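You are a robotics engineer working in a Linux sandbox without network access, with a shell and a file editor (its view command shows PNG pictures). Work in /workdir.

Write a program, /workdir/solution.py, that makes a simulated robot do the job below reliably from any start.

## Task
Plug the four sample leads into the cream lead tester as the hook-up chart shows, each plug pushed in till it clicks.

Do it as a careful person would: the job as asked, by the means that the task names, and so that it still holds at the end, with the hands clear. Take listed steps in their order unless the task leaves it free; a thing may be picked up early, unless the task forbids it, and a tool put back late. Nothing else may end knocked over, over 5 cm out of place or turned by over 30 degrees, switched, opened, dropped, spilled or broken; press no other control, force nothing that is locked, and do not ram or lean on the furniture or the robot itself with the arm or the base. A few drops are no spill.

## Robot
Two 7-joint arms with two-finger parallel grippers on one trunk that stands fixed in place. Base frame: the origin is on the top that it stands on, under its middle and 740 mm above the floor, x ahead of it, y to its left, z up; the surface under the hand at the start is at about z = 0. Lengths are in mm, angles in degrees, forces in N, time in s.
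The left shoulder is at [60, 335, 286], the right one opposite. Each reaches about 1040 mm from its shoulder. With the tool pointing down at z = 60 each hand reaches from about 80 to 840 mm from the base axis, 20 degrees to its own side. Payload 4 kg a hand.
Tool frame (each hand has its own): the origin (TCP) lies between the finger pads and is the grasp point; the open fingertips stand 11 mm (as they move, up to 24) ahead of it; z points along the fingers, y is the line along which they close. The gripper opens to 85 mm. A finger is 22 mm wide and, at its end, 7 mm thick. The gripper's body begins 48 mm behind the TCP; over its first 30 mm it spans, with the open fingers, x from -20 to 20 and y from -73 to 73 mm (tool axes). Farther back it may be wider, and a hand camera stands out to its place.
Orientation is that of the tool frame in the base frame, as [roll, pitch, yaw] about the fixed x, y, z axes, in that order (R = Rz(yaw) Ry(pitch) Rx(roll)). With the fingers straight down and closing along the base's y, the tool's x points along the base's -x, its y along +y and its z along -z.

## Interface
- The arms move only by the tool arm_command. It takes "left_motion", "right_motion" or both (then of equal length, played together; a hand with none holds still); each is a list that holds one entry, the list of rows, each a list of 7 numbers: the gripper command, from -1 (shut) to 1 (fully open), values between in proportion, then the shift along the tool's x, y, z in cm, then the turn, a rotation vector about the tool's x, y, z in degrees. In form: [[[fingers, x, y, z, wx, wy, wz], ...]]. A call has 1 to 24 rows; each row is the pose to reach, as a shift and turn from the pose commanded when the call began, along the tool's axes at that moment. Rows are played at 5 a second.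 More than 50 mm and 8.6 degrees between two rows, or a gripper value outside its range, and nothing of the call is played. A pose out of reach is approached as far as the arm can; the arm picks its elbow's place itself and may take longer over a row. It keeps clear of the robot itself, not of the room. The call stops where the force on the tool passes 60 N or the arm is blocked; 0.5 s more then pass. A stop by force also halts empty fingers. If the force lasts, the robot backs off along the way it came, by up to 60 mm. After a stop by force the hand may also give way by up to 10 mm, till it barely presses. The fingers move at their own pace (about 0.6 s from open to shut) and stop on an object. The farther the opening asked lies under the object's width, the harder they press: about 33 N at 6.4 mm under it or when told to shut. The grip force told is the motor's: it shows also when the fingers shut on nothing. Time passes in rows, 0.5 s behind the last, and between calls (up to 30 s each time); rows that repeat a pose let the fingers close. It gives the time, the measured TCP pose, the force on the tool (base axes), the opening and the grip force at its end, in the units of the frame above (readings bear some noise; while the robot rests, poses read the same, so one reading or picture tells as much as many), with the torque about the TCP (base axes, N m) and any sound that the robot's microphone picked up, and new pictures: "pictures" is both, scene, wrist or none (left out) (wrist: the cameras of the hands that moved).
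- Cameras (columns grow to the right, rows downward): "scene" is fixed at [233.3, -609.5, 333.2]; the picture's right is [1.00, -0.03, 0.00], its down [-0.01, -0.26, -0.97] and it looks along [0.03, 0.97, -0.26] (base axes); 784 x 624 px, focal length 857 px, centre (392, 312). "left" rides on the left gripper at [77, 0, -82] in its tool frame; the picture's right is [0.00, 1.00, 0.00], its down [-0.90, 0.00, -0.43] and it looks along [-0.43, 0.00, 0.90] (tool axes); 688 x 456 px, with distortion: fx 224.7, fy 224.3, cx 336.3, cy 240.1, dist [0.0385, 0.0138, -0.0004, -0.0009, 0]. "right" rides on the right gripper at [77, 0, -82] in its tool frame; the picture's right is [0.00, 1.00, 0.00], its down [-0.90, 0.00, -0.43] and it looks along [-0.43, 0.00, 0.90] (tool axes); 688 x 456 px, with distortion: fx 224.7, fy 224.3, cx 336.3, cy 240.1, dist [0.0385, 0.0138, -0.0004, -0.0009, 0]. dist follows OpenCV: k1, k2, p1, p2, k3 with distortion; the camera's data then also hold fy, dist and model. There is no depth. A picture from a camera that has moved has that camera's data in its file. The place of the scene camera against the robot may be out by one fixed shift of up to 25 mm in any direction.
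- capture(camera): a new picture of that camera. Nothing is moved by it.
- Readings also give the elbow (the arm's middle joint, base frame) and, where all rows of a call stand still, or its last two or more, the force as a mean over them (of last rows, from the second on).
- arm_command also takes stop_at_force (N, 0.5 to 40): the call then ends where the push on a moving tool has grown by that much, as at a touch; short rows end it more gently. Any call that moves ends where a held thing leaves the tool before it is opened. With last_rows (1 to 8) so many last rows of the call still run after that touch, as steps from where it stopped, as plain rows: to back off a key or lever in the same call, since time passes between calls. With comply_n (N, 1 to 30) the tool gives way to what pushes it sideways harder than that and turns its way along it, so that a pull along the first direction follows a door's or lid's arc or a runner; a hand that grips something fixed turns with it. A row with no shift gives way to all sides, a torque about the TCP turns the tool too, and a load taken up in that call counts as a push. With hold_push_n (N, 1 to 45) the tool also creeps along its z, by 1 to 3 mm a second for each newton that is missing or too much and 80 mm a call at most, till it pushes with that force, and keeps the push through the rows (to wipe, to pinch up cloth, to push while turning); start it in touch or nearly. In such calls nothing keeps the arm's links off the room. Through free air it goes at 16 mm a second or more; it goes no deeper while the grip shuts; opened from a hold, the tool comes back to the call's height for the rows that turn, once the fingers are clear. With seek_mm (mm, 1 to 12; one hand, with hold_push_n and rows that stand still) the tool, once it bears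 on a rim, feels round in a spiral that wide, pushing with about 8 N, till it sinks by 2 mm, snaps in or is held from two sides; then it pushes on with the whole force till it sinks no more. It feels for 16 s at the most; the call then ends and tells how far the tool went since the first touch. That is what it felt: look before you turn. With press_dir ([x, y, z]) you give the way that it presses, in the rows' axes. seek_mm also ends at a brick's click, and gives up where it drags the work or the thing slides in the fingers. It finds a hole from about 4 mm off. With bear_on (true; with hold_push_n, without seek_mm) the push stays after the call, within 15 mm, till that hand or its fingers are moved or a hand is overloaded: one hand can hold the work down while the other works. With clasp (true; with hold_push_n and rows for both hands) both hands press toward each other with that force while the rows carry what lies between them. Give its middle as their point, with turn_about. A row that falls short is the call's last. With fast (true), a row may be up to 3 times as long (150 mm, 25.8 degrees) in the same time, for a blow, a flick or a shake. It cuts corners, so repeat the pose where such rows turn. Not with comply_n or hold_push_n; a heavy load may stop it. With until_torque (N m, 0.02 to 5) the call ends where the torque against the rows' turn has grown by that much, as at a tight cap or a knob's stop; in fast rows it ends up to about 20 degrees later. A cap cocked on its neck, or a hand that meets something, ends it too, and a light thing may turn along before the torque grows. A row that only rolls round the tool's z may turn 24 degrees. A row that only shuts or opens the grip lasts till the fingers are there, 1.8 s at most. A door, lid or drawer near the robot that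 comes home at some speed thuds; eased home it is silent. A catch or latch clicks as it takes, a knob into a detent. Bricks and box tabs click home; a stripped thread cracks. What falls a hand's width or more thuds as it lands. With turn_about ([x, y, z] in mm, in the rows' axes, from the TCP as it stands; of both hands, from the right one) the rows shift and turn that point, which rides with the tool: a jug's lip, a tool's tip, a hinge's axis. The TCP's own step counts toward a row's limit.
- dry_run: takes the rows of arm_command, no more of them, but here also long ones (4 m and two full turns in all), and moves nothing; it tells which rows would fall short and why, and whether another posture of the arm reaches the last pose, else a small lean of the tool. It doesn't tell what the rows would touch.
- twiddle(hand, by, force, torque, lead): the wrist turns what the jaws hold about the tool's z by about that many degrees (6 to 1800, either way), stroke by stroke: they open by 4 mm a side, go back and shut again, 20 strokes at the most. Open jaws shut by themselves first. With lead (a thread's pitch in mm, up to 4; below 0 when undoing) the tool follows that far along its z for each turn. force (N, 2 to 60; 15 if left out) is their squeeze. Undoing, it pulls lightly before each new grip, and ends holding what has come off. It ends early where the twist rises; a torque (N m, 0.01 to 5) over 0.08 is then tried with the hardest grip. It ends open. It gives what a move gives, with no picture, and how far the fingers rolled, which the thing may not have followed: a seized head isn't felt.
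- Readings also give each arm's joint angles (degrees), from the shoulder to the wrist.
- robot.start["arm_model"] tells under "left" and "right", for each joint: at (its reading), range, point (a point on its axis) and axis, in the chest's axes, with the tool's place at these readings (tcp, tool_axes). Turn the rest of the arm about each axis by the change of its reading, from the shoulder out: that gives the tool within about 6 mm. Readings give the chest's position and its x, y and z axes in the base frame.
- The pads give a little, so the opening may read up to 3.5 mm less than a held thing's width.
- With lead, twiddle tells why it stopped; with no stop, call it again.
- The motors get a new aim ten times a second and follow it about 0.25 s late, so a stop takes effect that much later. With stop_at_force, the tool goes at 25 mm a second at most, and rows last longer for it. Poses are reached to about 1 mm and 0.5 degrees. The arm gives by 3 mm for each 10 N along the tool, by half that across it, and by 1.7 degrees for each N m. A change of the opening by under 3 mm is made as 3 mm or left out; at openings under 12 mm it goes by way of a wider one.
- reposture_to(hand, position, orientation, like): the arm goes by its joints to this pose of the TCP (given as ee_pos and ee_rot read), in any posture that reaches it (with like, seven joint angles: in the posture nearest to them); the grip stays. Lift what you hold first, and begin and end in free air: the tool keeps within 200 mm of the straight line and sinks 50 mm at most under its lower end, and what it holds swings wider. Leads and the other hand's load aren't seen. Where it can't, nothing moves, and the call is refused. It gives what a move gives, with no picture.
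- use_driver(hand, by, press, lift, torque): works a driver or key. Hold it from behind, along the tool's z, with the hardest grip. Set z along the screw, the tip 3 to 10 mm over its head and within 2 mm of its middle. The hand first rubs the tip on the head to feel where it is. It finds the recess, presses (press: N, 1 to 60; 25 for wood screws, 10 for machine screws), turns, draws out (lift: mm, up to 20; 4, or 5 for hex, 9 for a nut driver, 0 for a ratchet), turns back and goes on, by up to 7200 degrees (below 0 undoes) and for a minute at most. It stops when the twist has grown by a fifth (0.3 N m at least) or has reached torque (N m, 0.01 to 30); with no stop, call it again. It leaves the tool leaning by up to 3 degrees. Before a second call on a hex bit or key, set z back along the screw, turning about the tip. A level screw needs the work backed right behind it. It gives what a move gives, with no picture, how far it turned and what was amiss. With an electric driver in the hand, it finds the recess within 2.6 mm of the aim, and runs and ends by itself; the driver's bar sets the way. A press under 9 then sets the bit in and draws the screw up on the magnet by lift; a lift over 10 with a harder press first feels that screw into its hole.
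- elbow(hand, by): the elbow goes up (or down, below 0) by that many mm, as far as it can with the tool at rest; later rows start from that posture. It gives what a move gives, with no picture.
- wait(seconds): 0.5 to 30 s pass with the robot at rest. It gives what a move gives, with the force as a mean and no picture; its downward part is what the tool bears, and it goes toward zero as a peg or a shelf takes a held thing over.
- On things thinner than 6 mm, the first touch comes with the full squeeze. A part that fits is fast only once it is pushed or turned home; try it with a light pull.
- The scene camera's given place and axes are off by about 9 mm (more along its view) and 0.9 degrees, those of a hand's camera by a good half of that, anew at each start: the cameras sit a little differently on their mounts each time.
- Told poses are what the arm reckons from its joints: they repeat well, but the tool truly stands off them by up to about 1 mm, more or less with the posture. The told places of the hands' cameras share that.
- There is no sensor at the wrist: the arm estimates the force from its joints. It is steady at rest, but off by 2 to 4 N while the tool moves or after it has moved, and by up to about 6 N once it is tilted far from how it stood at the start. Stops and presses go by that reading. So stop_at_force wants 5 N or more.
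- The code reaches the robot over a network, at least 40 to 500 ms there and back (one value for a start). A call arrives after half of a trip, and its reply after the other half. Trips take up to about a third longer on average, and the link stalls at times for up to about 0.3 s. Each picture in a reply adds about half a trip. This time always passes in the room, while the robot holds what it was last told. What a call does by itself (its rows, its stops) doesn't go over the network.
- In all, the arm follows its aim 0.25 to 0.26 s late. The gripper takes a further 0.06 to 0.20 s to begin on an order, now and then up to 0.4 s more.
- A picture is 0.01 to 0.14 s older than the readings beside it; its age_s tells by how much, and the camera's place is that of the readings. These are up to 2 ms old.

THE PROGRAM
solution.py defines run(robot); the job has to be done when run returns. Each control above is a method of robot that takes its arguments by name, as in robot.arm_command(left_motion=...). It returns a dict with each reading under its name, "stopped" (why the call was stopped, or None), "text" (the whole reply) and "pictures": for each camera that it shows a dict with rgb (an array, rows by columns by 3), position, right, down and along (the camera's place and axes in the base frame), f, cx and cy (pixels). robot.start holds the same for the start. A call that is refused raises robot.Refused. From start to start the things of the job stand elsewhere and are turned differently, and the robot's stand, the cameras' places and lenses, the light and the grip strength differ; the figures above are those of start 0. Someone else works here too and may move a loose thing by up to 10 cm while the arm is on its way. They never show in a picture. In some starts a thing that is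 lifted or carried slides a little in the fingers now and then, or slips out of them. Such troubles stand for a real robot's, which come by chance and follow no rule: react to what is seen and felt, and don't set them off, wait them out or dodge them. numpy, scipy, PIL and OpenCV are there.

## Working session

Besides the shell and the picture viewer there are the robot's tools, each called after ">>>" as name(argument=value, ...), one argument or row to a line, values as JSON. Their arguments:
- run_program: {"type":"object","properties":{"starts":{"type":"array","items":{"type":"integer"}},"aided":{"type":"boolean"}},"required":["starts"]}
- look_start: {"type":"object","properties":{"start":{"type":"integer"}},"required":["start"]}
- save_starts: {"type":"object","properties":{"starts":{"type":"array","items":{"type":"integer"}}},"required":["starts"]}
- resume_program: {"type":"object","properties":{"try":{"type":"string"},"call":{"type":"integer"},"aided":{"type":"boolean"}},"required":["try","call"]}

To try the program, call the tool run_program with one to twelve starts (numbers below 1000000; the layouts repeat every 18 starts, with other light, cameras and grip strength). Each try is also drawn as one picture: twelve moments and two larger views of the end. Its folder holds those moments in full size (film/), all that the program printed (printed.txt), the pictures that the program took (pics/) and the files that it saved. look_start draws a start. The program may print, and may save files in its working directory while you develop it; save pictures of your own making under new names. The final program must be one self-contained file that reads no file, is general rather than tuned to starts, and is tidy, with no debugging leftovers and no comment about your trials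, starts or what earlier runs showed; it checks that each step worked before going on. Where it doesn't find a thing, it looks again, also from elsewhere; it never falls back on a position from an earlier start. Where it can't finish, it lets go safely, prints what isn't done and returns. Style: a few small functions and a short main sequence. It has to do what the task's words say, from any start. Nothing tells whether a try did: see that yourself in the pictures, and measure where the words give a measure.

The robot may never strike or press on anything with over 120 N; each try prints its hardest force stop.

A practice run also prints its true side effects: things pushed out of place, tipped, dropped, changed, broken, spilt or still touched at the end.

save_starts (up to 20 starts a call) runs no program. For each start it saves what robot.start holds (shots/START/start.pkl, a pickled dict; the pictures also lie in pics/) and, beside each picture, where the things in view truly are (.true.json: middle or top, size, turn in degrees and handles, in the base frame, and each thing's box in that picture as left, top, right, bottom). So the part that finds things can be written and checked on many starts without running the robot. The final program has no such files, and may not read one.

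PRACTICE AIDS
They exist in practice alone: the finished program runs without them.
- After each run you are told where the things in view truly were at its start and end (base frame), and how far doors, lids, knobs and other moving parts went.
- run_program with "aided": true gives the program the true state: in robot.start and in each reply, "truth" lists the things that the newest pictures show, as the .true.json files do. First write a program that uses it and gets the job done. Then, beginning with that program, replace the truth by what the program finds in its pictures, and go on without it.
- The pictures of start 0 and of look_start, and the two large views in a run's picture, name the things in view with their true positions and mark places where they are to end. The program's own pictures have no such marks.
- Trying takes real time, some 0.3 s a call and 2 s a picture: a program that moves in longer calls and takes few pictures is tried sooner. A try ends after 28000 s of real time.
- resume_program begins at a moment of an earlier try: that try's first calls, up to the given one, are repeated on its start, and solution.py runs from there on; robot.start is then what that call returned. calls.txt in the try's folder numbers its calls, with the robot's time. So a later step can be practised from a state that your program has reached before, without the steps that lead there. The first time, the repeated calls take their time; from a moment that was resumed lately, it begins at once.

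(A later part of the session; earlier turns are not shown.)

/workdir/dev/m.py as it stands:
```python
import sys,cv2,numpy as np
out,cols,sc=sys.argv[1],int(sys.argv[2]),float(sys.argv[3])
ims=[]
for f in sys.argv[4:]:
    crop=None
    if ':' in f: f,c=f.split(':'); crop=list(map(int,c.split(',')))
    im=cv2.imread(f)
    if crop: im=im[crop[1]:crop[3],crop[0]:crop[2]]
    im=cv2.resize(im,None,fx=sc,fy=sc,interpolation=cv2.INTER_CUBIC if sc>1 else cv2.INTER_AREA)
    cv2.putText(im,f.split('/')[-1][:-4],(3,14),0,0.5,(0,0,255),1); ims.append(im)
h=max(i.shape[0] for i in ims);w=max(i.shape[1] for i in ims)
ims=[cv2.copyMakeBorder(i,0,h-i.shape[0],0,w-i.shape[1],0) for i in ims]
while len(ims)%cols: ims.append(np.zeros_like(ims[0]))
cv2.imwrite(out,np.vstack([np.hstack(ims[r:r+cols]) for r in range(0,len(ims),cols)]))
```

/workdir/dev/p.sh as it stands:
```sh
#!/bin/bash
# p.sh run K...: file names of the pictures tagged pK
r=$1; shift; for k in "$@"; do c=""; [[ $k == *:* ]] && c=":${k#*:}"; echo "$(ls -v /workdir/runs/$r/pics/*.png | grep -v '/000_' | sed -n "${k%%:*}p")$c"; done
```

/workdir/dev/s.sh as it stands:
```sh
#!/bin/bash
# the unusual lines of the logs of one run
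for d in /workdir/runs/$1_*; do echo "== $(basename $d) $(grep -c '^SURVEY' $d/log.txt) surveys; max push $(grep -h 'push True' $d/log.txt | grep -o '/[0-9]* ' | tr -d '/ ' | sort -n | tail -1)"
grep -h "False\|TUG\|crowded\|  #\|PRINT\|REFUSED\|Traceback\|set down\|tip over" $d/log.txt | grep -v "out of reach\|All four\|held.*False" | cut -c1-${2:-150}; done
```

>>> run_program(
  starts=[59,77,73,61,62,63,68,70,69,66],
  aided=true,
)

```text
start 59: the program ran to its end; ended at 1020 s after 386 calls; force stops 0; side effects: none; picture: runs/027_start59/film.png
truly, at the start (base frame, mm): red sample lead middle [194.0, 173.0, 3.0]; red lead plug middle [265.0, 238.0, 6.0], turned -61.0 degrees; red lead plug middle [287.0, 200.0, 6.0], turned -61.0 degrees; black sample lead middle [260.0, 78.0, 4.0]; black lead plug middle [333.0, 142.0, 6.0], turned -61.0 degrees; black lead plug middle [351.0, 103.0, 6.0], turned -61.0 degrees; yellow sample lead middle [257.0, 23.0, 4.0]; yellow lead plug middle [347.0, 51.0, 6.0], turned -86.0 degrees; yellow lead plug middle [354.0, 14.0, 6.0], turned -83.0 degrees; white sample lead middle [277.0, -104.0, 3.0]; white lead plug middle [357.0, -51.0, 6.0], turned -69.0 degrees; white lead plug middle [372.0, -92.0, 6.0], turned -69.0 degrees; cream lead tester middle [450.0, 120.0, 40.0], turned -92.0 degrees; hook-up chart middle [612.0, 147.0, 140.0], turned -94.0 degrees; brown wire reel middle [620.0, 454.0, 25.0], turned -90.0 degrees; green terminal block middle [383.0, -235.0, 20.0], turned -90.0 degrees
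truly, at the end (base frame, mm): red sample lead middle [316.0, 119.0, 35.0]; red lead plug middle [395.0, 224.0, 45.0], turned -90.0 degrees; red lead plug middle [390.0, 14.0, 45.0], turned -92.0 degrees; black sample lead middle [307.0, 91.0, 22.0]; black lead plug middle [392.0, 152.0, 45.0], turned -90.0 degrees; black lead plug middle [391.0, 51.0, 45.0], turned -93.0 degrees; yellow sample lead middle [317.0, 151.0, 31.0]; yellow lead plug middle [395.0, 260.0, 45.0], turned -90.0 degrees; yellow lead plug middle [391.0, 86.0, 45.0], turned -91.0 degrees; white sample lead middle [316.0, 85.0, 37.0]; white lead plug middle [394.0, 188.0, 45.0], turned -91.0 degrees; white lead plug middle [389.0, -22.0, 46.0], turned -91.0 degrees; leaflet middle [569.0, -540.0, 133.0], turned -90.0 degrees; green controller board middle [310.0, -540.0, 16.0], turned -90.0 degrees; blue relay board middle [335.0, -335.0, 22.0], turned -90.0 degrees; blue relay board middle [287.0, -335.0, 22.0], turned -90.0 degrees
the right hand did not get to its place (row 9 (right hand): touch)
All four leads are plugged in.

start 77: the program ran to its end; ended at 1188 s after 484 calls; force stops 0; side effects: none; picture: runs/027_start77/film.png
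truly, at the start (base frame, mm): red sample lead middle [194.0, 173.0, 3.0]; red lead plug middle [265.0, 238.0, 6.0], turned -61.0 degrees; red lead plug middle [287.0, 200.0, 6.0], turned -61.0 degrees; black sample lead middle [260.0, 78.0, 4.0]; black lead plug middle [333.0, 142.0, 6.0], turned -61.0 degrees; black lead plug middle [351.0, 103.0, 6.0], turned -61.0 degrees; yellow sample lead middle [257.0, 23.0, 4.0]; yellow lead plug middle [347.0, 51.0, 6.0], turned -86.0 degrees; yellow lead plug middle [354.0, 14.0, 6.0], turned -83.0 degrees; white sample lead middle [277.0, -104.0, 3.0]; white lead plug middle [357.0, -51.0, 6.0], turned -69.0 degrees; white lead plug middle [372.0, -92.0, 6.0], turned -69.0 degrees; hook-up chart middle [612.0, 147.0, 140.0], turned -94.0 degrees; cream lead tester middle [450.0, 120.0, 40.0], turned -92.0 degrees; brown wire reel middle [620.0, 454.0, 25.0], turned -90.0 degrees; green terminal block middle [383.0, -235.0, 20.0], turned -90.0 degrees
truly, at the end (base frame, mm): red sample lead middle [326.0, 121.0, 32.0]; red lead plug middle [400.0, 223.0, 45.0], turned -89.0 degrees; red lead plug middle [400.0, 13.0, 45.0], turned -91.0 degrees; black sample lead middle [315.0, 90.0, 21.0]; black lead plug middle [400.0, 151.0, 45.0], turned -89.0 degrees; black lead plug middle [400.0, 50.0, 45.0], turned -91.0 degrees; yellow sample lead middle [327.0, 145.0, 31.0]; yellow lead plug middle [399.0, 259.0, 45.0], turned -89.0 degrees; yellow lead plug middle [399.0, 85.0, 45.0], turned -90.0 degrees; white sample lead middle [324.0, 82.0, 35.0]; white lead plug middle [400.0, 187.0, 45.0], turned -90.0 degrees; white lead plug middle [399.0, -23.0, 45.0], turned -90.0 degrees; leaflet middle [569.0, -540.0,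 133.0], turned -90.0 degrees; green controller board middle [310.0, -540.0, 16.0], turned -90.0 degrees; blue relay board middle [335.0, -335.0, 22.0], turned -90.0 degrees; blue relay board middle [287.0, -335.0, 22.0], turned -90.0 degrees
the plug has slid too far in the fingers
the right hand did not get to its place (row 9 (right hand): touch)
the fingers shut to 0.0 mm, which is no hold on the plug
All four leads are plugged in.

start 73: the program ran to its end; ended at 848 s after 367 calls; force stops 0; side effects: none; picture: runs/027_start73/film.png
truly, at the start (base frame, mm): red sample lead middle [256.0, 62.0, 3.0]; red lead plug middle [314.0, 138.0, 6.0], turned -52.0 degrees; red lead plug middle [343.0, 104.0, 6.0], turned -49.0 degrees; black sample lead middle [250.0, 30.0, 5.0]; black lead plug middle [346.0, 33.0, 7.0], turned -99.0 degrees; black lead plug middle [341.0, -1.0, 6.0], turned -98.0 degrees; yellow sample lead middle [248.0, -80.0, 3.0]; yellow lead plug middle [340.0, -48.0, 6.0], turned -84.0 degrees; yellow lead plug middle [344.0, -92.0, 6.0], turned -84.0 degrees; white sample lead middle [265.0, -217.0, 3.0]; white lead plug middle [354.0, -181.0, 6.0], turned -81.0 degrees; white lead plug middle [361.0, -224.0, 6.0], turned -81.0 degrees; cream lead tester middle [443.0, -24.0, 40.0], turned -91.0 degrees; hook-up chart middle [618.0, -32.0, 140.0], turned -75.0 degrees; green terminal block middle [383.0, -335.0, 20.0], turned -90.0 degrees; orange fuse carrier middle [335.0, -335.0, 20.0], turned -90.0 degrees
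truly, at the end (base frame, mm): red sample lead middle [313.0, -20.0, 31.0]; red lead plug middle [389.0, 82.0, 45.0], turned -90.0 degrees; red lead plug middle [386.0, -128.0, 45.0], turned -92.0 degrees; black sample lead middle [304.0, -18.0, 25.0]; black lead plug middle [388.0, 10.0, 45.0], turned -92.0 degrees; black lead plug middle [385.0, -91.0, 45.0], turned -94.0 degrees; yellow sample lead middle [306.0, 25.0, 28.0]; yellow lead plug middle [389.0, 118.0, 45.0], turned -89.0 degrees; yellow lead plug middle [387.0, -56.0, 45.0], turned -91.0 degrees; white sample lead middle [311.0, -58.0, 33.0]; white lead plug middle [388.0, 46.0, 45.0], turned -90.0 degrees; white lead plug middle [384.0, -164.0, 45.0], turned -91.0 degrees; blue relay board middle [335.0, -435.0, 22.0], turned -90.0 degrees; blue relay board middle [287.0, -435.0, 22.0], turned -90.0 degrees; orange terminal block middle [383.0, -435.0, 20.0], turned -90.0 degrees; green controller board middle [310.0, -640.0, 16.0], turned -90.0 degrees
All four leads are plugged in.

start 61: the program ran to its end; ended at 2900 s after 1195 calls; force stops 1, the hardest at 60 N; side effects: none; picture: runs/027_start61/film.png
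truly, at the start (base frame, mm): red sample lead middle [371.0, 184.0, 3.0]; red lead plug middle [449.0, 240.0, 6.0], turned -67.0 degrees; red lead plug middle [466.0, 200.0, 6.0], turned -67.0 degrees; black sample lead middle [252.0, 79.0, 3.0]; black lead plug middle [348.0, 90.0, 6.0], turned -96.0 degrees; black lead plug middle [343.0, 47.0, 6.0], turned -96.0 degrees; yellow sample lead middle [257.0, -33.0, 7.0]; yellow lead plug middle [354.0, -30.0, 6.0], turned -104.0 degrees; yellow lead plug middle [343.0, -72.0, 6.0], turned -104.0 degrees; white sample lead middle [169.0, -79.0, 3.0]; white lead plug middle [264.0, -62.0, 6.0], turned -93.0 degrees; white lead plug middle [262.0, -106.0, 6.0], turned -93.0 degrees; hook-up chart middle [599.0, 26.0, 140.0], turned -88.0 degrees; cream lead tester middle [459.0, -49.0, 40.0], turned -87.0 degrees; green terminal block middle [383.0, -335.0, 20.0], turned -90.0 degrees; orange fuse carrier middle [335.0, -335.0, 20.0], turned -90.0 degrees
truly, at the end (base frame, mm): red sample lead middle [356.0, -11.0, 50.0]; red lead plug middle [405.0, -135.0, 45.0], turned -99.0 degrees; red lead plug middle [431.0, 73.0, 45.0], turned -97.0 degrees; black sample lead middle [341.0, -20.0, 49.0]; black lead plug middle [422.0, 1.0, 45.0], turned -95.0 degrees; black lead plug middle [410.0, -100.0, 46.0], turned -96.0 degrees; yellow sample lead middle [349.0, 34.0, 24.0]; yellow lead plug middle [435.0, 109.0, 45.0], turned -96.0 degrees; yellow lead plug middle [415.0, -64.0, 45.0], turned -97.0 degrees; white sample lead middle [351.0, -92.0, 26.0]; white lead plug middle [368.0, -137.0, 39.0], turned 149.0 degrees; white lead plug middle [399.0, -170.0, 44.0], turned -100.0 degrees; blue relay board middle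 [335.0, -435.0, 22.0], turned -90.0 degrees; blue relay board middle [287.0, -435.0, 22.0], turned -90.0 degrees; orange terminal block middle [383.0, -435.0, 20.0], turned -90.0 degrees; leaflet middle [569.0, -640.0, 133.0], turned -90.0 degrees
socket 1 does not show in front of the plug
the left hand did not get to its place (row 7 (left hand): touch)
the left hand did not get to its place (row 12 (left hand): touch)
the plug in the hand is not the white one
the white plug did not click into socket 3
the fingers shut to 0.0 mm, which is no hold on the plug
the fingers shut to 0.0 mm, which is no hold on the plug
something lies under the fingertips
the left hand did not get to its place (out of reach)
the fingers shut to 0.0 mm, which is no hold on the plug
the white plug is not where it was seen
the white plug is not where it was seen
the white plug is not where it was seen
the white plug is not where it was seen
the white plug is not where it was seen
the white plug is not where it was seen
there is no room to take the white plug
the white plug is not where it was seen
Not done: no plug is home in socket 3.

start 62: the program ran to its end; ended at 944 s after 375 calls; force stops 0; side effects: none; picture: runs/027_start62/film.png
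truly, at the start (base frame, mm): red sample lead middle [232.0, 28.0, 3.0]; red lead plug middle [297.0, 99.0, 6.0], turned -56.0 degrees; red lead plug middle [322.0, 62.0, 6.0], turned -56.0 degrees; black sample lead middle [223.0, -58.0, 6.0]; black lead plug middle [300.0, 5.0, 6.0], turned -63.0 degrees; black lead plug middle [317.0, -45.0, 7.0], turned -67.0 degrees; yellow sample lead middle [251.0, -72.0, 4.0]; yellow lead plug middle [347.0, -86.0, 6.0], turned -111.0 degrees; yellow lead plug middle [330.0, -127.0, 6.0], turned -114.0 degrees; white sample lead middle [228.0, -276.0, 3.0]; white lead plug middle [305.0, -218.0, 6.0], turned -66.0 degrees; white lead plug middle [323.0, -258.0, 6.0], turned -66.0 degrees; green terminal block middle [383.0, -385.0, 20.0], turned -90.0 degrees; cream lead tester middle [448.0, -48.0, 40.0], turned -89.0 degrees; hook-up chart middle [603.0, -118.0, 140.0], turned -81.0 degrees; orange fuse carrier middle [335.0, -385.0, 20.0], turned -90.0 degrees
truly, at the end (base frame, mm): red sample lead middle [319.0, -49.0, 31.0]; red lead plug middle [393.0, 56.0, 45.0], turned -87.0 degrees; red lead plug middle [395.0, -153.0, 45.0], turned -90.0 degrees; black sample lead middle [305.0, -67.0, 23.0]; black lead plug middle [394.0, -16.0, 45.0], turned -89.0 degrees; black lead plug middle [395.0, -117.0, 45.0], turned -90.0 degrees; yellow sample lead middle [311.0, 5.0, 24.0]; yellow lead plug middle [392.0, 92.0, 45.0], turned -87.0 degrees; yellow lead plug middle [394.0, -81.0, 45.0], turned -91.0 degrees; white sample lead middle [319.0, -85.0, 32.0]; white lead plug middle [393.0, 20.0, 45.0], turned -89.0 degrees; white lead plug middle [395.0, -190.0, 44.0], turned -90.0 degrees; blue relay board middle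 [335.0, -485.0, 22.0], turned -90.0 degrees; blue relay board middle [287.0, -485.0, 22.0], turned -90.0 degrees; orange terminal block middle [383.0, -485.0, 20.0], turned -90.0 degrees; green lamp board middle [335.0, -435.0, 24.0], turned -90.0 degrees
All four leads are plugged in.

start 63: the program ran to its end; ended at 814 s after 327 calls; force stops 0; side effects: none; picture: runs/027_start63/film.png
truly, at the start (base frame, mm): red sample lead middle [191.0, 74.0, 3.0]; red lead plug middle [284.0, 100.0, 6.0], turned -87.0 degrees; red lead plug middle [286.0, 56.0, 6.0], turned -87.0 degrees; black sample lead middle [280.0, 26.0, 3.0]; black lead plug middle [376.0, 47.0, 6.0], turned -96.0 degrees; black lead plug middle [372.0, 4.0, 6.0], turned -96.0 degrees; yellow sample lead middle [229.0, -93.0, 3.0]; yellow lead plug middle [325.0, -104.0, 6.0], turned -110.0 degrees; yellow lead plug middle [310.0, -145.0, 6.0], turned -110.0 degrees; white sample lead middle [312.0, -230.0, 3.0]; white lead plug middle [408.0, -233.0, 6.0], turned -105.0 degrees; white lead plug middle [397.0, -276.0, 6.0], turned -105.0 degrees; hook-up chart middle [592.0, 46.0, 140.0], turned -90.0 degrees; green terminal block middle [383.0, -385.0, 20.0], turned -90.0 degrees; orange fuse carrier middle [335.0, -385.0, 20.0], turned -90.0 degrees; red lamp board middle [383.0, -435.0, 24.0], turned -90.0 degrees
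truly, at the end (base frame, mm): red sample lead middle [332.0, -35.0, 33.0]; red lead plug middle [409.0, 67.0, 45.0], turned -90.0 degrees; red lead plug middle [406.0, -142.0, 45.0], turned -94.0 degrees; black sample lead middle [323.0, -41.0, 25.0]; black lead plug middle [408.0, -4.0, 45.0], turned -91.0 degrees; black lead plug middle [407.0, -106.0, 45.0], turned -94.0 degrees; yellow sample lead middle [327.0, 6.0, 29.0]; yellow lead plug middle [409.0, 103.0, 45.0], turned -89.0 degrees; yellow lead plug middle [407.0, -71.0, 44.0], turned -89.0 degrees; white sample lead middle [343.0, -72.0, 36.0]; white lead plug middle [407.0, -178.0, 45.0], turned -91.0 degrees; white lead plug middle [409.0, 31.0, 45.0], turned -90.0 degrees; blue relay board middle [335.0, -485.0, 22.0], turned -90.0 degrees; blue relay board middle [287.0, -485.0, 22.0], turned -90.0 degrees; orange terminal block middle [383.0, -485.0, 20.0], turned -90.0 degrees; green lamp board middle [335.0, -435.0, 24.0], turned -90.0 degrees
All four leads are plugged in.

start 68: the program ran to its end; ended at 1074 s after 432 calls; force stops 0; side effects: none; picture: runs/027_start68/film.png
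truly, at the start (base frame, mm): red sample lead middle [279.0, 119.0, 3.0]; red lead plug middle [366.0, 161.0, 6.0], turned -77.0 degrees; red lead plug middle [375.0, 118.0, 6.0], turned -77.0 degrees; black sample lead middle [164.0, -29.0, 4.0]; black lead plug middle [256.0, 5.0, 6.0], turned -83.0 degrees; black lead plug middle [259.0, -41.0, 8.0], turned -82.0 degrees; yellow sample lead middle [221.0, -67.0, 3.0]; yellow lead plug middle [317.0, -71.0, 6.0], turned -106.0 degrees; yellow lead plug middle [306.0, -113.0, 6.0], turned -107.0 degrees; white sample lead middle [167.0, -194.0, 3.0]; white lead plug middle [260.0, -169.0, 6.0], turned -88.0 degrees; white lead plug middle [261.0, -213.0, 6.0], turned -88.0 degrees; green terminal block middle [333.0, -385.0, 20.0], turned -90.0 degrees; red lamp board middle [333.0, -435.0, 24.0], turned -90.0 degrees; orange terminal block middle [333.0, -485.0, 20.0], turned -90.0 degrees; orange fuse carrier middle [285.0, -385.0, 20.0], turned -90.0 degrees
truly, at the end (base frame, mm): red sample lead middle [291.0, -85.0, 41.0]; red lead plug middle [360.0, -186.0, 45.0], turned -88.0 degrees; red lead plug middle [349.0, 23.0, 45.0], turned -85.0 degrees; black sample lead middle [267.0, -100.0, 23.0]; black lead plug middle [353.0, -48.0, 45.0], turned -87.0 degrees; black lead plug middle [358.0, -150.0, 45.0], turned -88.0 degrees; yellow sample lead middle [269.0, -33.0, 26.0]; yellow lead plug middle [347.0, 59.0, 45.0], turned -85.0 degrees; yellow lead plug middle [356.0, -114.0, 45.0], turned -88.0 degrees; white sample lead middle [281.0, -119.0, 34.0]; white lead plug middle [351.0, -12.0, 45.0], turned -87.0 degrees; white lead plug middle [362.0, -222.0, 45.0], turned -87.0 degrees; orange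 terminal block middle [333.0, -485.0, 20.0], turned -90.0 degrees; blue relay board middle [285.0, -485.0, 22.0], turned -90.0 degrees; red lamp board middle [333.0, -435.0, 24.0], turned -90.0 degrees; blue relay board middle [237.0, -485.0, 22.0], turned -90.0 degrees
All four leads are plugged in.

start 70: the program ran to its end; ended at 884 s after 338 calls; force stops 0; side effects: none; picture: runs/027_start70/film.png
truly, at the start (base frame, mm): red sample lead middle [205.0, 203.0, 3.0]; red lead plug middle [302.0, 206.0, 6.0], turned -101.0 degrees; red lead plug middle [293.0, 163.0, 6.0], turned -101.0 degrees; black sample lead middle [187.0, 22.0, 3.0]; black lead plug middle [280.0, 48.0, 6.0], turned -86.0 degrees; black lead plug middle [283.0, 5.0, 6.0], turned -87.0 degrees; yellow sample lead middle [191.0, -46.0, 3.0]; yellow lead plug middle [288.0, -57.0, 6.0], turned -110.0 degrees; yellow lead plug middle [273.0, -98.0, 6.0], turned -111.0 degrees; white sample lead middle [219.0, -199.0, 3.0]; white lead plug middle [306.0, -157.0, 6.0], turned -77.0 degrees; white lead plug middle [315.0, -200.0, 6.0], turned -77.0 degrees; cream lead tester middle [405.0, 14.0, 40.0], turned -88.0 degrees; hook-up chart middle [560.0, -21.0, 140.0], turned -98.0 degrees; brown wire reel middle [570.0, 354.0, 25.0], turned -90.0 degrees; green terminal block middle [333.0, -335.0, 20.0], turned -90.0 degrees
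truly, at the end (base frame, mm): red sample lead middle [285.0, 9.0, 42.0]; red lead plug middle [353.0, -92.0, 45.0], turned -89.0 degrees; red lead plug middle [346.0, 117.0, 45.0], turned -86.0 degrees; black sample lead middle [262.0, -3.0, 22.0]; black lead plug middle [349.0, 45.0, 45.0], turned -88.0 degrees; black lead plug middle [352.0, -57.0, 45.0], turned -88.0 degrees; yellow sample lead middle [266.0, 63.0, 27.0]; yellow lead plug middle [346.0, 153.0, 45.0], turned -87.0 degrees; yellow lead plug middle [351.0, -20.0, 45.0], turned -89.0 degrees; white sample lead middle [275.0, -25.0, 34.0]; white lead plug middle [348.0, 81.0, 45.0], turned -88.0 degrees; white lead plug middle [354.0, -129.0, 45.0], turned -88.0 degrees; leaflet middle [519.0, -640.0, 133.0], turned -90.0 degrees; orange terminal block middle [333.0, -435.0, 20.0], turned -90.0 degrees; blue relay board middle [285.0, -435.0, 22.0], turned -90.0 degrees; blue relay board middle [237.0, -435.0, 22.0], turned -90.0 degrees
All four leads are plugged in.

start 69: the program ran to its end; ended at 902 s after 358 calls; force stops 0; side effects: none; picture: runs/027_start69/film.png
truly, at the start (base frame, mm): red sample lead middle [98.0, 114.0, 3.0]; red lead plug middle [189.0, 83.0, 6.0], turned -121.0 degrees; red lead plug middle [166.0, 46.0, 6.0], turned -121.0 degrees; black sample lead middle [137.0, -2.0, 3.0]; black lead plug middle [226.0, 36.0, 6.0], turned -80.0 degrees; black lead plug middle [234.0, -7.0, 6.0], turned -80.0 degrees; yellow sample lead middle [150.0, -102.0, 3.0]; yellow lead plug middle [247.0, -97.0, 6.0], turned -100.0 degrees; yellow lead plug middle [239.0, -140.0, 6.0], turned -100.0 degrees; white sample lead middle [256.0, -224.0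, 3.0]; white lead plug middle [345.0, -260.0, 6.0], turned -125.0 degrees; white lead plug middle [320.0, -296.0, 6.0], turned -125.0 degrees; hook-up chart middle [521.0, 35.0, 140.0], turned -82.0 degrees; leaflet middle [469.0, -690.0, 133.0], turned -90.0 degrees; orange terminal block middle [283.0, -485.0, 20.0], turned -90.0 degrees; red lamp board middle [283.0, -435.0, 24.0], turned -90.0 degrees
truly, at the end (base frame, mm): red sample lead middle [223.0, -42.0, 33.0]; red lead plug middle [304.0, 53.0, 45.0], turned -92.0 degrees; red lead plug middle [289.0, -156.0, 45.0], turned -95.0 degrees; black sample lead middle [210.0, -49.0, 25.0]; black lead plug middle [300.0, -18.0, 45.0], turned -94.0 degrees; black lead plug middle [292.0, -120.0, 45.0], turned -96.0 degrees; yellow sample lead middle [219.0, -7.0, 30.0]; yellow lead plug middle [307.0, 89.0, 45.0], turned -92.0 degrees; yellow lead plug middle [294.0, -84.0, 44.0], turned -94.0 degrees; white sample lead middle [227.0, -73.0, 34.0]; white lead plug middle [302.0, 17.0, 45.0], turned -93.0 degrees; white lead plug middle [286.0, -192.0, 44.0], turned -95.0 degrees; leaflet middle [469.0, -690.0, 133.0], turned -90.0 degrees; orange terminal block middle [283.0, -485.0, 20.0], turned -90.0 degrees; blue relay board middle [235.0, -485.0, 22.0], turned -90.0 degrees; red lamp board middle [283.0, -435.0, 24.0], turned -90.0 degrees
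All four leads are plugged in.

start 66: the program ran to its end; ended at 971 s after 381 calls; force stops 0; side effects: none; picture: runs/027_start66/film.png
truly, at the start (base frame, mm): red sample lead middle [323.0, 140.0, 3.0]; red lead plug middle [413.0, 175.0, 6.0], turned -82.0 degrees; red lead plug middle [420.0, 131.0, 6.0], turned -82.0 degrees; black sample lead middle [223.0, 31.0, 3.0]; black lead plug middle [319.0, 38.0, 6.0], turned -99.0 degrees; black lead plug middle [312.0, -5.0, 6.0], turned -99.0 degrees; yellow sample lead middle [218.0, -87.0, 3.0]; yellow lead plug middle [314.0, -96.0, 6.0], turned -108.0 degrees; yellow lead plug middle [301.0, -137.0, 6.0], turned -108.0 degrees; white sample lead middle [210.0, -243.0, 3.0]; white lead plug middle [306.0, -231.0, 6.0], turned -96.0 degrees; white lead plug middle [301.0, -275.0, 6.0], turned -96.0 degrees; hook-up chart middle [588.0, 16.0, 140.0], turned -82.0 degrees; green terminal block middle [333.0, -385.0, 20.0], turned -90.0 degrees; cream lead tester middle [410.0, -59.0, 40.0], turned -90.0 degrees; red lamp board middle [333.0, -435.0, 24.0], turned -90.0 degrees
truly, at the end (base frame, mm): red sample lead middle [290.0, -60.0, 39.0]; red lead plug middle [354.0, -164.0, 45.0], turned -91.0 degrees; red lead plug middle [354.0, 45.0, 45.0], turned -89.0 degrees; black sample lead middle [271.0, -58.0, 25.0]; black lead plug middle [354.0, -26.0, 45.0], turned -90.0 degrees; black lead plug middle [354.0, -128.0, 45.0], turned -91.0 degrees; yellow sample lead middle [271.0, -14.0, 30.0]; yellow lead plug middle [354.0, 81.0, 45.0], turned -88.0 degrees; yellow lead plug middle [354.0, -92.0, 45.0], turned -90.0 degrees; white sample lead middle [278.0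, -95.0, 34.0]; white lead plug middle [354.0, 9.0, 45.0], turned -89.0 degrees; white lead plug middle [354.0, -200.0, 45.0], turned -90.0 degrees; orange terminal block middle [333.0, -485.0, 20.0], turned -90.0 degrees; blue relay board middle [285.0, -485.0, 22.0], turned -90.0 degrees; red lamp board middle [333.0, -435.0, 24.0], turned -90.0 degrees; blue relay board middle [237.0, -485.0, 22.0], turned -90.0 degrees
All four leads are plugged in.
```

```bash
cd /workdir; dev/s.sh 027 150; grep -h "SLID" runs/027_*/log.txt | cut -c1-150
```

```text
== 027_start59 11 surveys; max push 30
      # 192 arm_ ['row 9 (right hand): touch']
      # 193 arm_ ['row 4 (right hand): touch']
      # 194 arm_ ['row 8 (right hand): touch']
  set down 196 [-74.3 -72.1] ()
PRINT 196 the right hand did not get to its place (row 9 (right hand): touch)
  grasp 6 r TUG  cost 156 [-113.2    2.9    7.7] [-60.3   0.    0. ] 20.0 entry [0. 0.] 15 PROPPED 13 0.4s
  set down 257 [-162.6  -12. ] ()
== 027_start61 39 surveys; max push 19
  push False 136 -0.2/2 -0.1/10 -0.0/17 | yz [-1.6 -0.7] F [-0.3  4. ] helper [7.4, -4.7, 45.9]
  push False 144 0.1/4 0.2/11 0.3/19 | yz [-1.4 -0.6] F [0.1 2.7] helper [7.3, -4.9, 46.0]
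  push False 152 -0.1/2 0.1/11 -0.0/16 | yz [-1.1 -1.4] F [-0.2  1.5] helper [7.1, -4.8, 46.0]
  push False 167 0.4/2 2.5/6 2.8/14 2.8/19 3.1/26 4.3/32 6.9/36 10.7/35 14.0/37 18.3/36 | yz [ 2.6 -4.2] F [ 2.5 -0.6] helper [11.7, -4.3, 43.6]
  set down 176 [-80.5 140. ] ()
PRINT 176 socket 1 does not show in front of the plug
      # 316 arm_ ['row 7 (left hand): touch']
PRINT 316 the left hand did not get to its place (row 7 (left hand): touch)
  grasp 7 l TUG  cost 93 [-24.    0.   19.1] [80.3  0.   0. ] 20.0 entry [-0. 12.] 15  0.5s
      # 338 arm_ ['row 10 (left hand): touch']
  set down 341 [-149.5  -81. ] ()
      # 361 arm_ ['row 12 (left hand): touch']
      # 362 arm_ ['row 4 (left hand): touch']
  set down 365 [-69.   58.4] ()
PRINT 365 the left hand did not get to its place (row 12 (left hand): touch)
  grasp 9 l TUG  cost 144 [-99.6  -7.8  -7.4] [50.3  0.   0. ] 20.0 entry [0. 0.] 15 PROPPED 38 0.4s
  set down 389 [-153.1  -19.1] ()
  set down 425 [-72.8  70. ] ()
PRINT 425 the plug in the hand is not the white one
      # 466 arm_ ['HARD', array([3., 4.]), 'row 4 (left hand): the force on the tool passed its limit at 60 N (the readings are from after the stop)',
  push False 467 1.3/-1 5.5/-1 10.6/-1 11.8/5 11.9/13 11.9/20 12.1/30 12.0/36 16.1/-2 | yz [ 0.5 -0.5] F [0.4 3.4] helper [-1.6, 0.3, 2.1]
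  push False 480 0.3/0 5.3/1 9.7/1 13.6/3 13.9/12 15.9/15 20.6/15 | yz [ 2.8 -1.5] F [0.6 3. ] helper [0.1, 0.8, 2.3]
  push False 491 0.8/-2 5.3/-2 9.0/-2 13.9/-2 17.6/1 | yz [ 0.2 -1.5] F [-0.7 -0.6] helper [0.1, 1.0, 2.6]
  push False 504 0.6/-1 5.1/-1 9.7/-1 14.3/-1 14.7/5 14.8/14 19.0/14 | yz [3.3 0.7] F [1.6 0.5] helper [0.3, 1.5, 2.3]
  push False 517 1.2/1 4.8/1 9.6/1 14.3/1 14.3/8 14.5/17 18.0/18 | yz [1.8 0.6] F [0.1 3.4] helper [0.6, 0.8, 1.8]
  push False 528 0.7/-1 5.3/1 9.0/-1 14.0/-1 16.6/2 | yz [ 1.7 -0.4] F [0.3 0.7] helper [0.6, 0.8, 1.8]
  push False 541 0.5/-0 5.4/-1 9.5/-1 14.0/-0 15.4/6 15.6/14 19.3/15 | yz [ 2.  -1.6] F [1.7 2.6] helper [1.1, 0.4, 2.0]
  push False 555 0.9/-1 5.1/-1 10.1/1 14.1/2 15.6/8 15.7/15 15.7/24 21.3/19 | yz [ 2.6 -0.9] F [1.  1.3] helper [1.3, 0.7, 2.5]
  push False 566 0.7/-0 5.2/-0 9.3/-1 14.1/-2 18.6/-1 | yz [ 0.4 -1.1] F [-1.9  2.6] helper [1.1, 0.6, 2.3]
  set down 575 [-170.6  100.1] ()
PRINT 575 the white plug did not click into socket 3
  grasp 14 l TUG  cost 118 [-37.   -4.5  23.6] [65.8  0.   0. ] 20.0 entry [0. 0.] 15 PROPPED 20 0.5s
PRINT 677 the fingers shut to 0.0 mm, which is no hold on the plug
      # 699 arm_ ['row 6 (right hand): touch']
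  set down 701 [-158.7  110.6] ()
      # 718 arm_ ['row 8 (left hand): touch']
      # 721 arm_ ['row 20 (left hand): touch']
      # 723 arm_ ['row 18 (left hand): touch']
      # 725 arm_ ['row 11 (left hand): touch']
      # 726 arm_ ['row 3 (left hand): the held thing left the tool']
  set down 727 [-163.8  150.1] ()
      # 748 dry_ ['every row is in reach']
  tip over 754 [-130.6  130. ] ()
      # 770 arm_ ['row 8 (right hand): touch']
      # 771 dry_ ['right hand would fall short: row 2, 3 (row 2: joint 6 at its']
      # 772 dry_ ['right hand would fall short: row 2, 3 (row 2: joint 6 at its']
      # 773 dry_ ['right hand would fall short: row 2, 3 (row 2: joint 6 at its']
      # 774 dry_ ['right hand would fall short: row 2, 3 (row 2: the arm would ']
      # 775 dry_ ['right hand would fall short: row 2, 3 (row 2: joint 6 at its']
      # 776 dry_ ['every row is in reach']
      # 781 arm_ ['row 6 (right hand): touch']
      # 783 arm_ ['row 10 (right hand): touch']
      # 784 arm_ ['row 1 (right hand): the held thing left the tool']
  tip over 785 [-122.7  157.6] ()
      # 786 arm_ ['heard: thud']
PRINT 803 the fingers shut to 0.0 mm, which is no hold on the plug
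  grasp 20 r TUG  cost 107 [-29.1   1.5  15.5] [-30.7   0.    0. ] 20.0 entry [28.  0.] 1 PROPPED 15 0.1s
PRINT 824 something lies under the fingertips
  grasp 21 l TUG  cost 223 [-28.6   2.7  15.5] [-4.3  0.   0. ] 20.0 entry [ 14. -24.] 1 PROPPED 15 0.1s
      # 843 arm_ ['row 5 (left hand): touch']
      # 844 arm_ ['row 10 (left hand): touch']
      # 846 arm_ ['row 9 (left hand): touch']
      # 848 arm_ ['row 6 (left hand): touch']
      # 850 arm_ ['row 6 (left hand): touch']
  set down 852 [-85.7  60.3] ()
      # 873 arm_ ['row 14 (right hand): touch']
      # 874 dry_ ['right hand would fall short: row 2, 3 (row 2: joint 6 at its']
      # 875 dry_ ['right hand would fall short: row 2, 3 (row 2: the arm would ']
      # 876 dry_ ['right hand would fall short: row 2, 3 (row 2: joint 6 at its']
      # 877 dry_ ['right hand would fall short: row 3 (row 3: the arm would mee']
      # 878 dry_ ['right hand would fall short: row 2, 3 (row 2: joint 6 at its']
      # 879 dry_ ['every row is in reach']
  tip over 884 [-82.5 151.6] ()
  grasp 23 l TUG  cost 104 [-14.9  -2.8  22.4] [-188.8    0.     0. ] 20.0 entry [28. -0.] 1  0.1s
      # 920 arm_ ['row 6 (right hand): touch']
      # 921 dry_ ['right hand would fall short: row 3 (row 3: joint 4 at its en']
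      # 922 dry_ ['every row is in reach']
  tip over 928 [-115.4  144.2] ()
      # 945 arm_ ['row 6 (left hand): touch']
      # 946 dry_ ['left hand would fall short: row 2, 3 (row 2: joint 4 at its ']
      # 947 dry_ ['left hand would fall short: row 2, 3 (row 2: joint 4 at its ']
      # 948 dry_ ['every row is in reach']
  tip over 954 [-108.6  162.8] ()
  grasp 26 l TUG  cost 93 [-21.6   6.1  19. ] [-43.   0.   0.] 20.0 entry [ 0. 12.] 1  0.3s
  set down 982 [-123.9  133.1] ()
  grasp 27 r TUG  cost 90 [-28.1  15.9  -0. ] [-21.9   0.    0. ] 20.0 entry [ 0. 12.] 1 PROPPED 14 0.3s
PRINT 1002 the fingers shut to 0.0 mm, which is no hold on the plug
      # 1026 arm_ ['row 9 (left hand): touch']
      # 1027 dry_ ['every row is in reach']
  tip over 1032 [-148.8  135.5] ()
      # 1048 arm_ ['row 8 (right hand): touch']
      # 1049 dry_ ['every row is in reach']
  tip over 1054 [-77.2 159.3] ()
      # 1055 arm_ ['heard: thud']
PRINT 1070 the white plug is not where it was seen
PRINT 1088 the white plug is not where it was seen
PRINT 1103 the white plug is not where it was seen
PRINT 1121 the white plug is not where it was seen
PRINT 1136 the white plug is not where it was seen
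PRINT 1151 the white plug is not where it was seen
PRINT 1166 there is no room to take the white plug
PRINT 1184 the white plug is not where it was seen
PRINT 1195 Not done: no plug is home in socket 3.
== 027_start62 11 surveys; max push 37
      # 111 dry_ ['left hand would fall short: row 2, 3 (row 2: joint 6 at its ']
      # 112 dry_ ['every row is in reach']
  tip over 117 [-69.6  -7.4] ()
      # 135 dry_ ['every row is in reach']
  tip over 140 [-106.1   60. ] ()
== 027_start63 9 surveys; max push 18
== 027_start66 11 surveys; max push 18
  grasp 4 l TUG  cost 162 [-119.6   -1.7   19.1] [4.2 0.  0. ] 20.0 entry [0. 0.] 15  0.1s
  set down 200 [-183.   171.6] ()
  grasp 5 r TUG crowded cost 102 [-24.    0.   19.1] [3.8 0.  0. ] 20.0 entry [0. 0.] 15  0.3s
  set down 220 [-129.3  178.7] ()
== 027_start68 13 surveys; max push 22
  grasp 2 l TUG  cost 102 [-39.9   0.   19.1] [6. 0. 0.] 20.0 entry [0. 0.] 15  0.4s
  set down 115 [-105.1  -22.4] ()
  grasp 3 r TUG  cost 108 [-47.8  -2.2  19.1] [17.5  0.   0. ] 20.0 entry [  0. -48.] 15  0.3s
      # 136 arm_ ['row 2 (right hand): touch']
  set down 138 [-113.6 -122.7] ()
  grasp 6 l TUG  cost 138 [-87.7  -2.2  19.1] [17.  0.  0.] 20.0 entry [0. 0.] 15  0.2s
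  set down 241 [-150.2  181.6] ()
  grasp 7 r SQ crowded cost 58 [-15.7  -0.   21.9] [10.8 30.   0. ] 22 entry [0. 0.] 15  0.2s
  grasp 9 l TUG  cost 96 [-32.    0.6  19.1] [-30.8   0.    0. ] 20.0 entry [0. 0.] 15  0.3s
  set down 350 [-132.8 -104. ] ()
== 027_start69 10 surveys; max push 20
      # 139 arm_ ['row 6 (right hand): touch']
  grasp 6 l TUG  cost 136 [ 0.   0.  19.7] [-86.5   0.    0. ] 45.400000000000006 entry [0. 0.] 15  0.1s
  set down 273 [ -85.5 -169.6] ()
== 027_start70 9 surveys; max push 20
== 027_start73 9 surveys; max push 18
  push False 200 -0.8/2 -0.8/8 -0.7/17 | yz [-1.7  0.6] F [1.1 4.1] helper [5.1, 9.1, 43.7]
  push False 208 -0.0/1 -0.0/9 0.1/16 | yz [-1.8  0.7] F [1.7 5.2] helper [5.1, 9.2, 43.6]
  push False 216 -0.2/3 -0.2/10 -0.2/18 | yz [-1.6  0.9] F [3.2 4.7] helper [5.0, 9.5, 43.7]
  push False 224 -0.4/3 -0.2/11 -0.2/18 | yz [-1.8  0.3] F [1.5 2.5] helper [5.2, 9.2, 43.6]
  push False 232 -0.6/2 -0.4/10 -0.3/19 | yz [-1.6  1. ] F [1.4 5.1] helper [5.0, 9.6, 43.7]
== 027_start77 14 surveys; max push 25
  push False 174 0.6/1 2.0/6 2.3/11 2.6/17 3.4/22 4.0/27 4.4/32 6.3/36 11.7/36 15.0/36 17.0/40 | yz [-2.1  0.6] F [-4.6  5.7] helper [9.6, 4.7, 45.7]
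      # 185 arm_ ['row 5 (right hand): touch']
  set down 187 [ -70.2 -110. ] ()
PRINT 187 the plug has slid too far in the fingers
      # 246 arm_ ['row 9 (right hand): touch']
      # 247 arm_ ['row 4 (right hand): touch']
      # 248 arm_ ['row 7 (right hand): touch']
  set down 250 [-77.3 -72.8] ()
PRINT 250 the right hand did not get to its place (row 9 (right hand): touch)
PRINT 267 the fingers shut to 0.0 mm, which is no hold on the plug
  grasp 8 r TUG  cost 156 [-107.4   15.2   13.2] [-59.5   0.    0. ] 20.0 entry [0. 0.] 15 PROPPED 20 0.6s
      # 324 arm_ ['row 17 (right hand): touch']
      # 326 arm_ ['row 4 (right hand): touch']
  set down 328 [-146.4   -4.5] ()
      # 351 arm_ ['row 14 (right hand): touch']
      # 353 arm_ ['row 7 (right hand): touch']
      # 355 arm_ ['row 8 (right hand): touch']
  set down 357 [-152.7  -90.6] ()
  in hand p37 [ 11.6   0.  -25.6] 14.8 nose -1.0 SLID 6.7 ERR [-0.7  0.3 -0.3] tilt 90 [35.0, 47.0]
  in hand p125 [  9.5   0.  -30.8] 14.8 nose 0.75 SLID 8.0 ERR [-9.8  1.1  2.6] tilt 97 [30.0, 47.0]
  in hand p127 [  8.   0. -30.] 15.1 nose 0.75 SLID 6.3 ERR [-9.   0.6  2.1] tilt 97 [30.0, 47.0]
  in hand p129 [  9.1   0.  -30.6] 14.8 nose 0.0 SLID 7.5 ERR [-10.7   1.    2.4] tilt 97 [30.0, 47.0]
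  in hand p131 [  8.6   0.  -30.3] 14.8 nose 0.0 SLID 7.0 ERR [-9.6  0.6  2.1] tilt 97 [30.0, 47.0]
  in hand p133 [  7.8   0.  -29.8] 14.8 nose 0.75 SLID 6.0 ERR [-9.4  0.9  2.4] tilt 97 [29.0, 46.0]
  in hand p135 [  9.1   0.  -30.6] 14.8 nose -0.75 SLID 7.5 ERR [-10.8   1.5   2.3] tilt 97 [30.0, 46.0]
  in hand p137 [  8.6   0.  -30.3] 14.8 nose 0.75 SLID 7.0 ERR [-10.2   1.5   2.1] tilt 97 [30.0, 47.0]
  in hand p139 [  9.3   0.  -30.7] 14.8 nose 0.0 SLID 7.8 ERR [-11.1   1.2   2.4] tilt 97 [29.0, 47.0]
  in hand p141 [  9.3   0.  -30.7] 15.1 nose 0.0 SLID 7.8 ERR [-12.2   0.8   2.3] tilt 98 [30.0, 47.0]
  in hand p37 [ 12.4   0.  -26.5] 14.7 nose -1.25 SLID 7.7 ERR [-1.  -0.3  0.4] tilt 90 [35.0, 47.0]
  in hand p45 [  2.5   0.  -19.7] 14.7 nose 0.0 SLID -2.8 ERR [ 0.6  1.2 -2.1] tilt 98 [35.0, 52.0]
  in hand p48 [  5.2   0.  -19.7] 14.7 nose -7.0 SLID 0.0 ERR [-5.8  1.1 -1.8] tilt 93 [36.0, 50.0]
  in hand p56 [  1.6   0.  -23.4] 15.0 nose 0.0 SLID -3.2 ERR [-0.   0.9 -1.7] tilt 96 [31.0, 48.0]
  in hand p109 [  2.2   0.  -19.7] 14.7 nose 0.0 SLID -2.8 ERR [ 1.2  0.7 -0.5] tilt 90 [38.0, 51.0]
```

```bash
cd /workdir && grep -v "dry_" runs/027_start61/log.txt | sed -n 18,100p | grep -v "push False [45]\|in hand p1[2-4][0-9].*SLID [67]" | cut -c1-175; python3 dev/m.py v/a.png 7 2 $(dev/p.sh 027_start61 37:285,170,395,330 124:285,170,395,330 125:285,170,395,330) $(dev/p.sh 027_start77 44:285,170,395,330 45:285,170,395,330 46:285,170,395,330 48:285,170,395,330); python3 dev/m.py v/b.png 1 4 start0/pics/000_scene.png:490,0,660,130
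```

```text
      # 108 arm_ ['left hand out of reach, approached as far as the arm can: row 4 (row 4: joint 4 at its end (1 is at the shoulder); short by 17.0 mm and 2.0 degrees)']
SURVEY 105 p43 295s [414.4 -52. ] 2.6 4B  r(64,249,23) y(-71,-18,-13) r(49,290,24) y(-59,25,-15) w(-154,-49,-4) w(-149,-4,-4|76)
 move yellow [-58.7  24.6] -> 1
  inspect p44 yellow 0.93 z7.2 [-11.6   7.5   4.4] TRUE yel [ 1.1  0.8 -1.3] yaw -14 tilt 90 [0.0, 12.0]
  grasp 2 l SQ  cost 6 [-5.1 -1.9 20.6] [-11.6  -7.5   4.4] 27 entry [  0. -24.] 15 PROPPED 10 0.6s
  bear [2.4 1.4 2. ] [ 7.5 -4.7 45.7]
  in hand p48 [  5.5   0.  -20.3] 15.1 nose 0.75  ERR [-0.2  0.5 -0.7] tilt 97 [35.0, 52.0]
  push False 136 -0.2/2 -0.1/10 -0.0/17 | yz [-1.6 -0.7] F [-0.3  4. ] helper [7.4, -4.7, 45.9]
  in hand p49 [  5.5   0.  -20.3] 15.1 nose 0.5  ERR [-0.6  0.3 -1.3] tilt 97 [35.0, 52.0]
  push False 144 0.1/4 0.2/11 0.3/19 | yz [-1.4 -0.6] F [0.1 2.7] helper [7.3, -4.9, 46.0]
  in hand p50 [  5.5   0.  -20.3] 14.8 nose 1.0  ERR [ 0.1  0.4 -1. ] tilt 97 [35.0, 53.0]
  push False 152 -0.1/2 0.1/11 -0.0/16 | yz [-1.1 -1.4] F [-0.2  1.5] helper [7.1, -4.8, 46.0]
  in hand p51 [  5.5   0.  -20.3] 14.8 nose 0.5  ERR [-0.   0.3 -0.7] tilt 97 [36.0, 53.0]
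  push False 167 0.4/2 2.5/6 2.8/14 2.8/19 3.1/26 4.3/32 6.9/36 10.7/35 14.0/37 18.3/36 | yz [ 2.6 -4.2] F [ 2.5 -0.6] helper [11.7, -4.3, 43.6]
  in hand p52 [  5.5   0.  -20.3] 14.8 nose -2.25  ERR [-4.5  0.7  0.4] tilt 96 [36.0, 53.0]
  set down 176 [-80.5 140. ] ()
PRINT 176 socket 1 does not show in front of the plug
SURVEY 180 p57 447s [418.6 -49.7] 0.5 4B  y(-38,-15,-20) y(-85,133,15) w(-156,-55,-6|88) r(34,288,29|84) w(-153,-11,-4|82) r(52,249,19|79)
 move yellow [-38.  -15.2] -> A
  inspect p58 yellow 0.89 z6.0 [-19.6   0.    0. ] TRUE yel [-0.5  0.8  0. ] yaw -20 tilt 90 [0.0, 12.0]
  grasp 3 r SQ  cost 24 [-10.9  -2.   21.7] [-19.6  15.    0. ] 27 entry [0. 0.] 15 PROPPED 19 0.4s
  bear [ 0.7  0.  -1. ] [ 9.  10.3 41.8]
  in hand p62 [  5.    0.  -23.8] 14.8 nose -1.0  ERR [-0.7  0.5 -0.3] tilt 90 [35.0, 47.0]
  push True 212 0.9/2 2.6/6 4.3/13 5.4/19 10.0/18 | yz [0.2 0.2] F [1.3 0.4] helper [9.0, 10.0, 42.1]
SURVEY 219 p68 543s [418.8 -49.6] 0.5 4AB  y(-79,122,39) w(-156,-55,-5) r(51,248,26) r(35,288,28|89) w(-152,-12,-4|78)
 move yellow [-79.3 122.1] -> 1
  inspect p69 yellow 0.97 z6.0 [37.6  0.   0. ] TRUE yel [ 0.2  1.4 -0. ] yaw 38 tilt 88 [0.0, 13.0]
  grasp 4 l SQ  cost 0 [-5.  -0.  19.7] [37.6 -0.   0. ] 27 entry [0. 0.] 15  0.4s
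  bear [ 1.3 -0.8  0.1] [10.5 -7.6 45.8]
  in hand p73 [  5.1   0.  -20. ] 14.8 nose 0.25  ERR [-0.1  0.8 -0.2] tilt 89 [39.0, 52.0]
  push True 255 0.0/2 1.7/6 3.1/13 4.3/17 8.1/17 | yz [0.3 0. ] F [-1.1  1. ] helper [10.4, -7.6, 45.8]
SURVEY 262 p75 633s [418.4 -49.6] 0.7 14AB  r(52,248,24) r(35,289,27) w(-157,-55,-4) w(-153,-12,-1)
 move white [-156.6  -55.3] -> D
  inspect p76 white 0.91 z6.0 [-4.2  0.   0. ] TRUE whi [0.1 0.4 0. ] yaw -3 tilt 90 [0.0, 12.0]
  grasp 5 r SQ  cost 0 [-5.   0.  19.7] [-4.2 -0.   0. ] 27 entry [-12.   0.] 15  0.4s
  bear [ 0.3 -0.7 -1.8] [ 5.9  8.1 38.1]
  in hand p80 [  4.6   0.  -19.6] 14.8 nose -0.25  ERR [-0.6  0.1 -0.4] tilt 90 [39.0, 52.0]
  push True 294 0.8/2 2.4/6 4.7/12 8.9/10 | yz [0.3 0.2] F [1.1 0. ] helper [5.7, 8.0, 38.3]
SURVEY 301 p82 722s [419.1 -49.6] 0.5 14ABD  r(52,248,26) r(35,289,27) w(-145,-11,80|81)
 move white [-144.9  -10.5] -> 3
  inspect p83 white 0.96 z6.0 [77.9 -0.   0. ] TRUE whi [ 0.1  1.3 -0. ] yaw 78 tilt 90 [0.0, 12.0]
  grasp 6 l SQ  cost 5 [-5.  -0.  19.7] [77.9  0.   0. ] 27 entry [ 0. 36.] 15  0.5s
      # 316 arm_ ['row 7 (left hand): touch']
PRINT 316 the left hand did not get to its place (row 7 (left hand): touch)
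SURVEY 321 p88 774s [418.9 -49.7] 0.5 14ABD  w(-144,-5,82) r(51,248,27|87) r(35,288,28|87)
 move white [-144.    -4.9] -> 3
  inspect p89 white 0.98 z6.0 [80.3 -0.   0. ] TRUE whi [0.3 1.  3. ] yaw 82 tilt 94 [1.0, 17.0]
  grasp 7 l TUG  cost 93 [-24.    0.   19.1] [80.3  0.   0. ] 20.0 entry [-0. 12.] 15  0.5s
  held 337 [ 25.1   2.8 -24.3] False 2.9
      # 338 arm_ ['row 10 (left hand): touch']
  set down 341 [-149.5  -81. ] ()
SURVEY 344 p94 831s [418.9 -49.7] 0.5 14ABD  r(51,248,26|89) r(35,289,28) w(-130,1,67|82)
 move white [-130.1    1.2] -> 3
  inspect p95 white 0.91 z6.0 [65.1 -0.  -0. ] TRUE whi [-0.7  1.5 -0. ] yaw 64 tilt 90 [0.0, 12.0]
  grasp 8 l SQ  cost 2 [-5.   0.  19.7] [65.1  0.  -0. ] 27 entry [-48.   0.] 15  0.5s
      # 361 arm_ ['row 12 (left hand): touch']
      # 362 arm_ ['row 4 (left hand): touch']
  set down 365 [-69.   58.4] ()
PRINT 365 the left hand did not get to its place (row 12 (left hand): touch)
SURVEY 369 p100 900s [418.6 -49.5] 0.4 14ABD  r(51,248,26) r(34,288,28) w(-62,43,55|78)
 move white [-62.1  42.6] -> 3
  inspect p101 white 0.98 z11.1 [46.3 30.8  9. ] TRUE whi [-0.6  0.6  1.4] yaw 42 tilt 61 [-2.0, 29.0]
  grasp 9 l TUG  cost 144 [-99.6  -7.8  -7.4] [50.3  0.   0. ] 20.0 entry [0. 0.] 15 PROPPED 38 0.4s
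  held 384 [ 90.3   0.  -43.5] False 2.4
  set down 389 [-153.1  -19.1] ()
SURVEY 392 p108 969s [419.  -49.5] 0.4 14ABD  r(51,248,27|85) r(34,288,28|82) w(-84,38,57|79)
 move white [-83.5  37.8] -> 3
  inspect p109 white 0.98 z14.2 [51.6 23.4  5.4] TRUE whi [-0.2  1.2  1.4] yaw 50 tilt 68 [2.0, 29.0]
  grasp 10 l SQ  cost 31 [-7.9  0.  21.7] [50.1 -8.5  5. ] 22 entry [14.  0.] 15 PROPPED 32 0.4s
  bear [0.4 1.6 2.7] [ 8.9 -4.3 44.1]
  in hand p113 [  1.8   0.  -23.1] 14.8 nose 1.5  ERR [0.9 0.3 0.5] tilt 90 [35.0, 47.0]
  set down 425 [-72.8  70. ] ()
PRINT 425 the plug in the hand is not the white one
SURVEY 429 p119 1078s [419.  -49.3] 0.4 14ABD  r(51,248,27) r(34,288,29|88) w(-63,51,36|72)
 move white [-62.8  50.6] -> 3
  inspect p120 white 0.86 z9.2 [35.  28.1  2.4] TRUE whi [-1.   0.3  1.4] yaw 36 tilt 65 [-2.0, 25.0]
  grasp 11 r SQ  cost 46 [-15.7   0.   21.9] [33.8  1.9  2.1] 22 entry [0. 0.] 15 PROPPED 34 0.3s
  bear [-0.3 -0.2 -0.4] [ 7.4  5.9 42.5]
  in hand p125 [  9.5   0.  -30.8] 14.8 nose 0.75 SLID 8.0 ERR [-9.8  1.1  2.6] tilt 97 [30.0, 47.0]
      # 466 arm_ ['HARD', array([3., 4.]), 'row 4 (left hand): the force on the tool passed its limit at 60 N (the readings are from after the stop)', ['stops so far: 1, the h
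```

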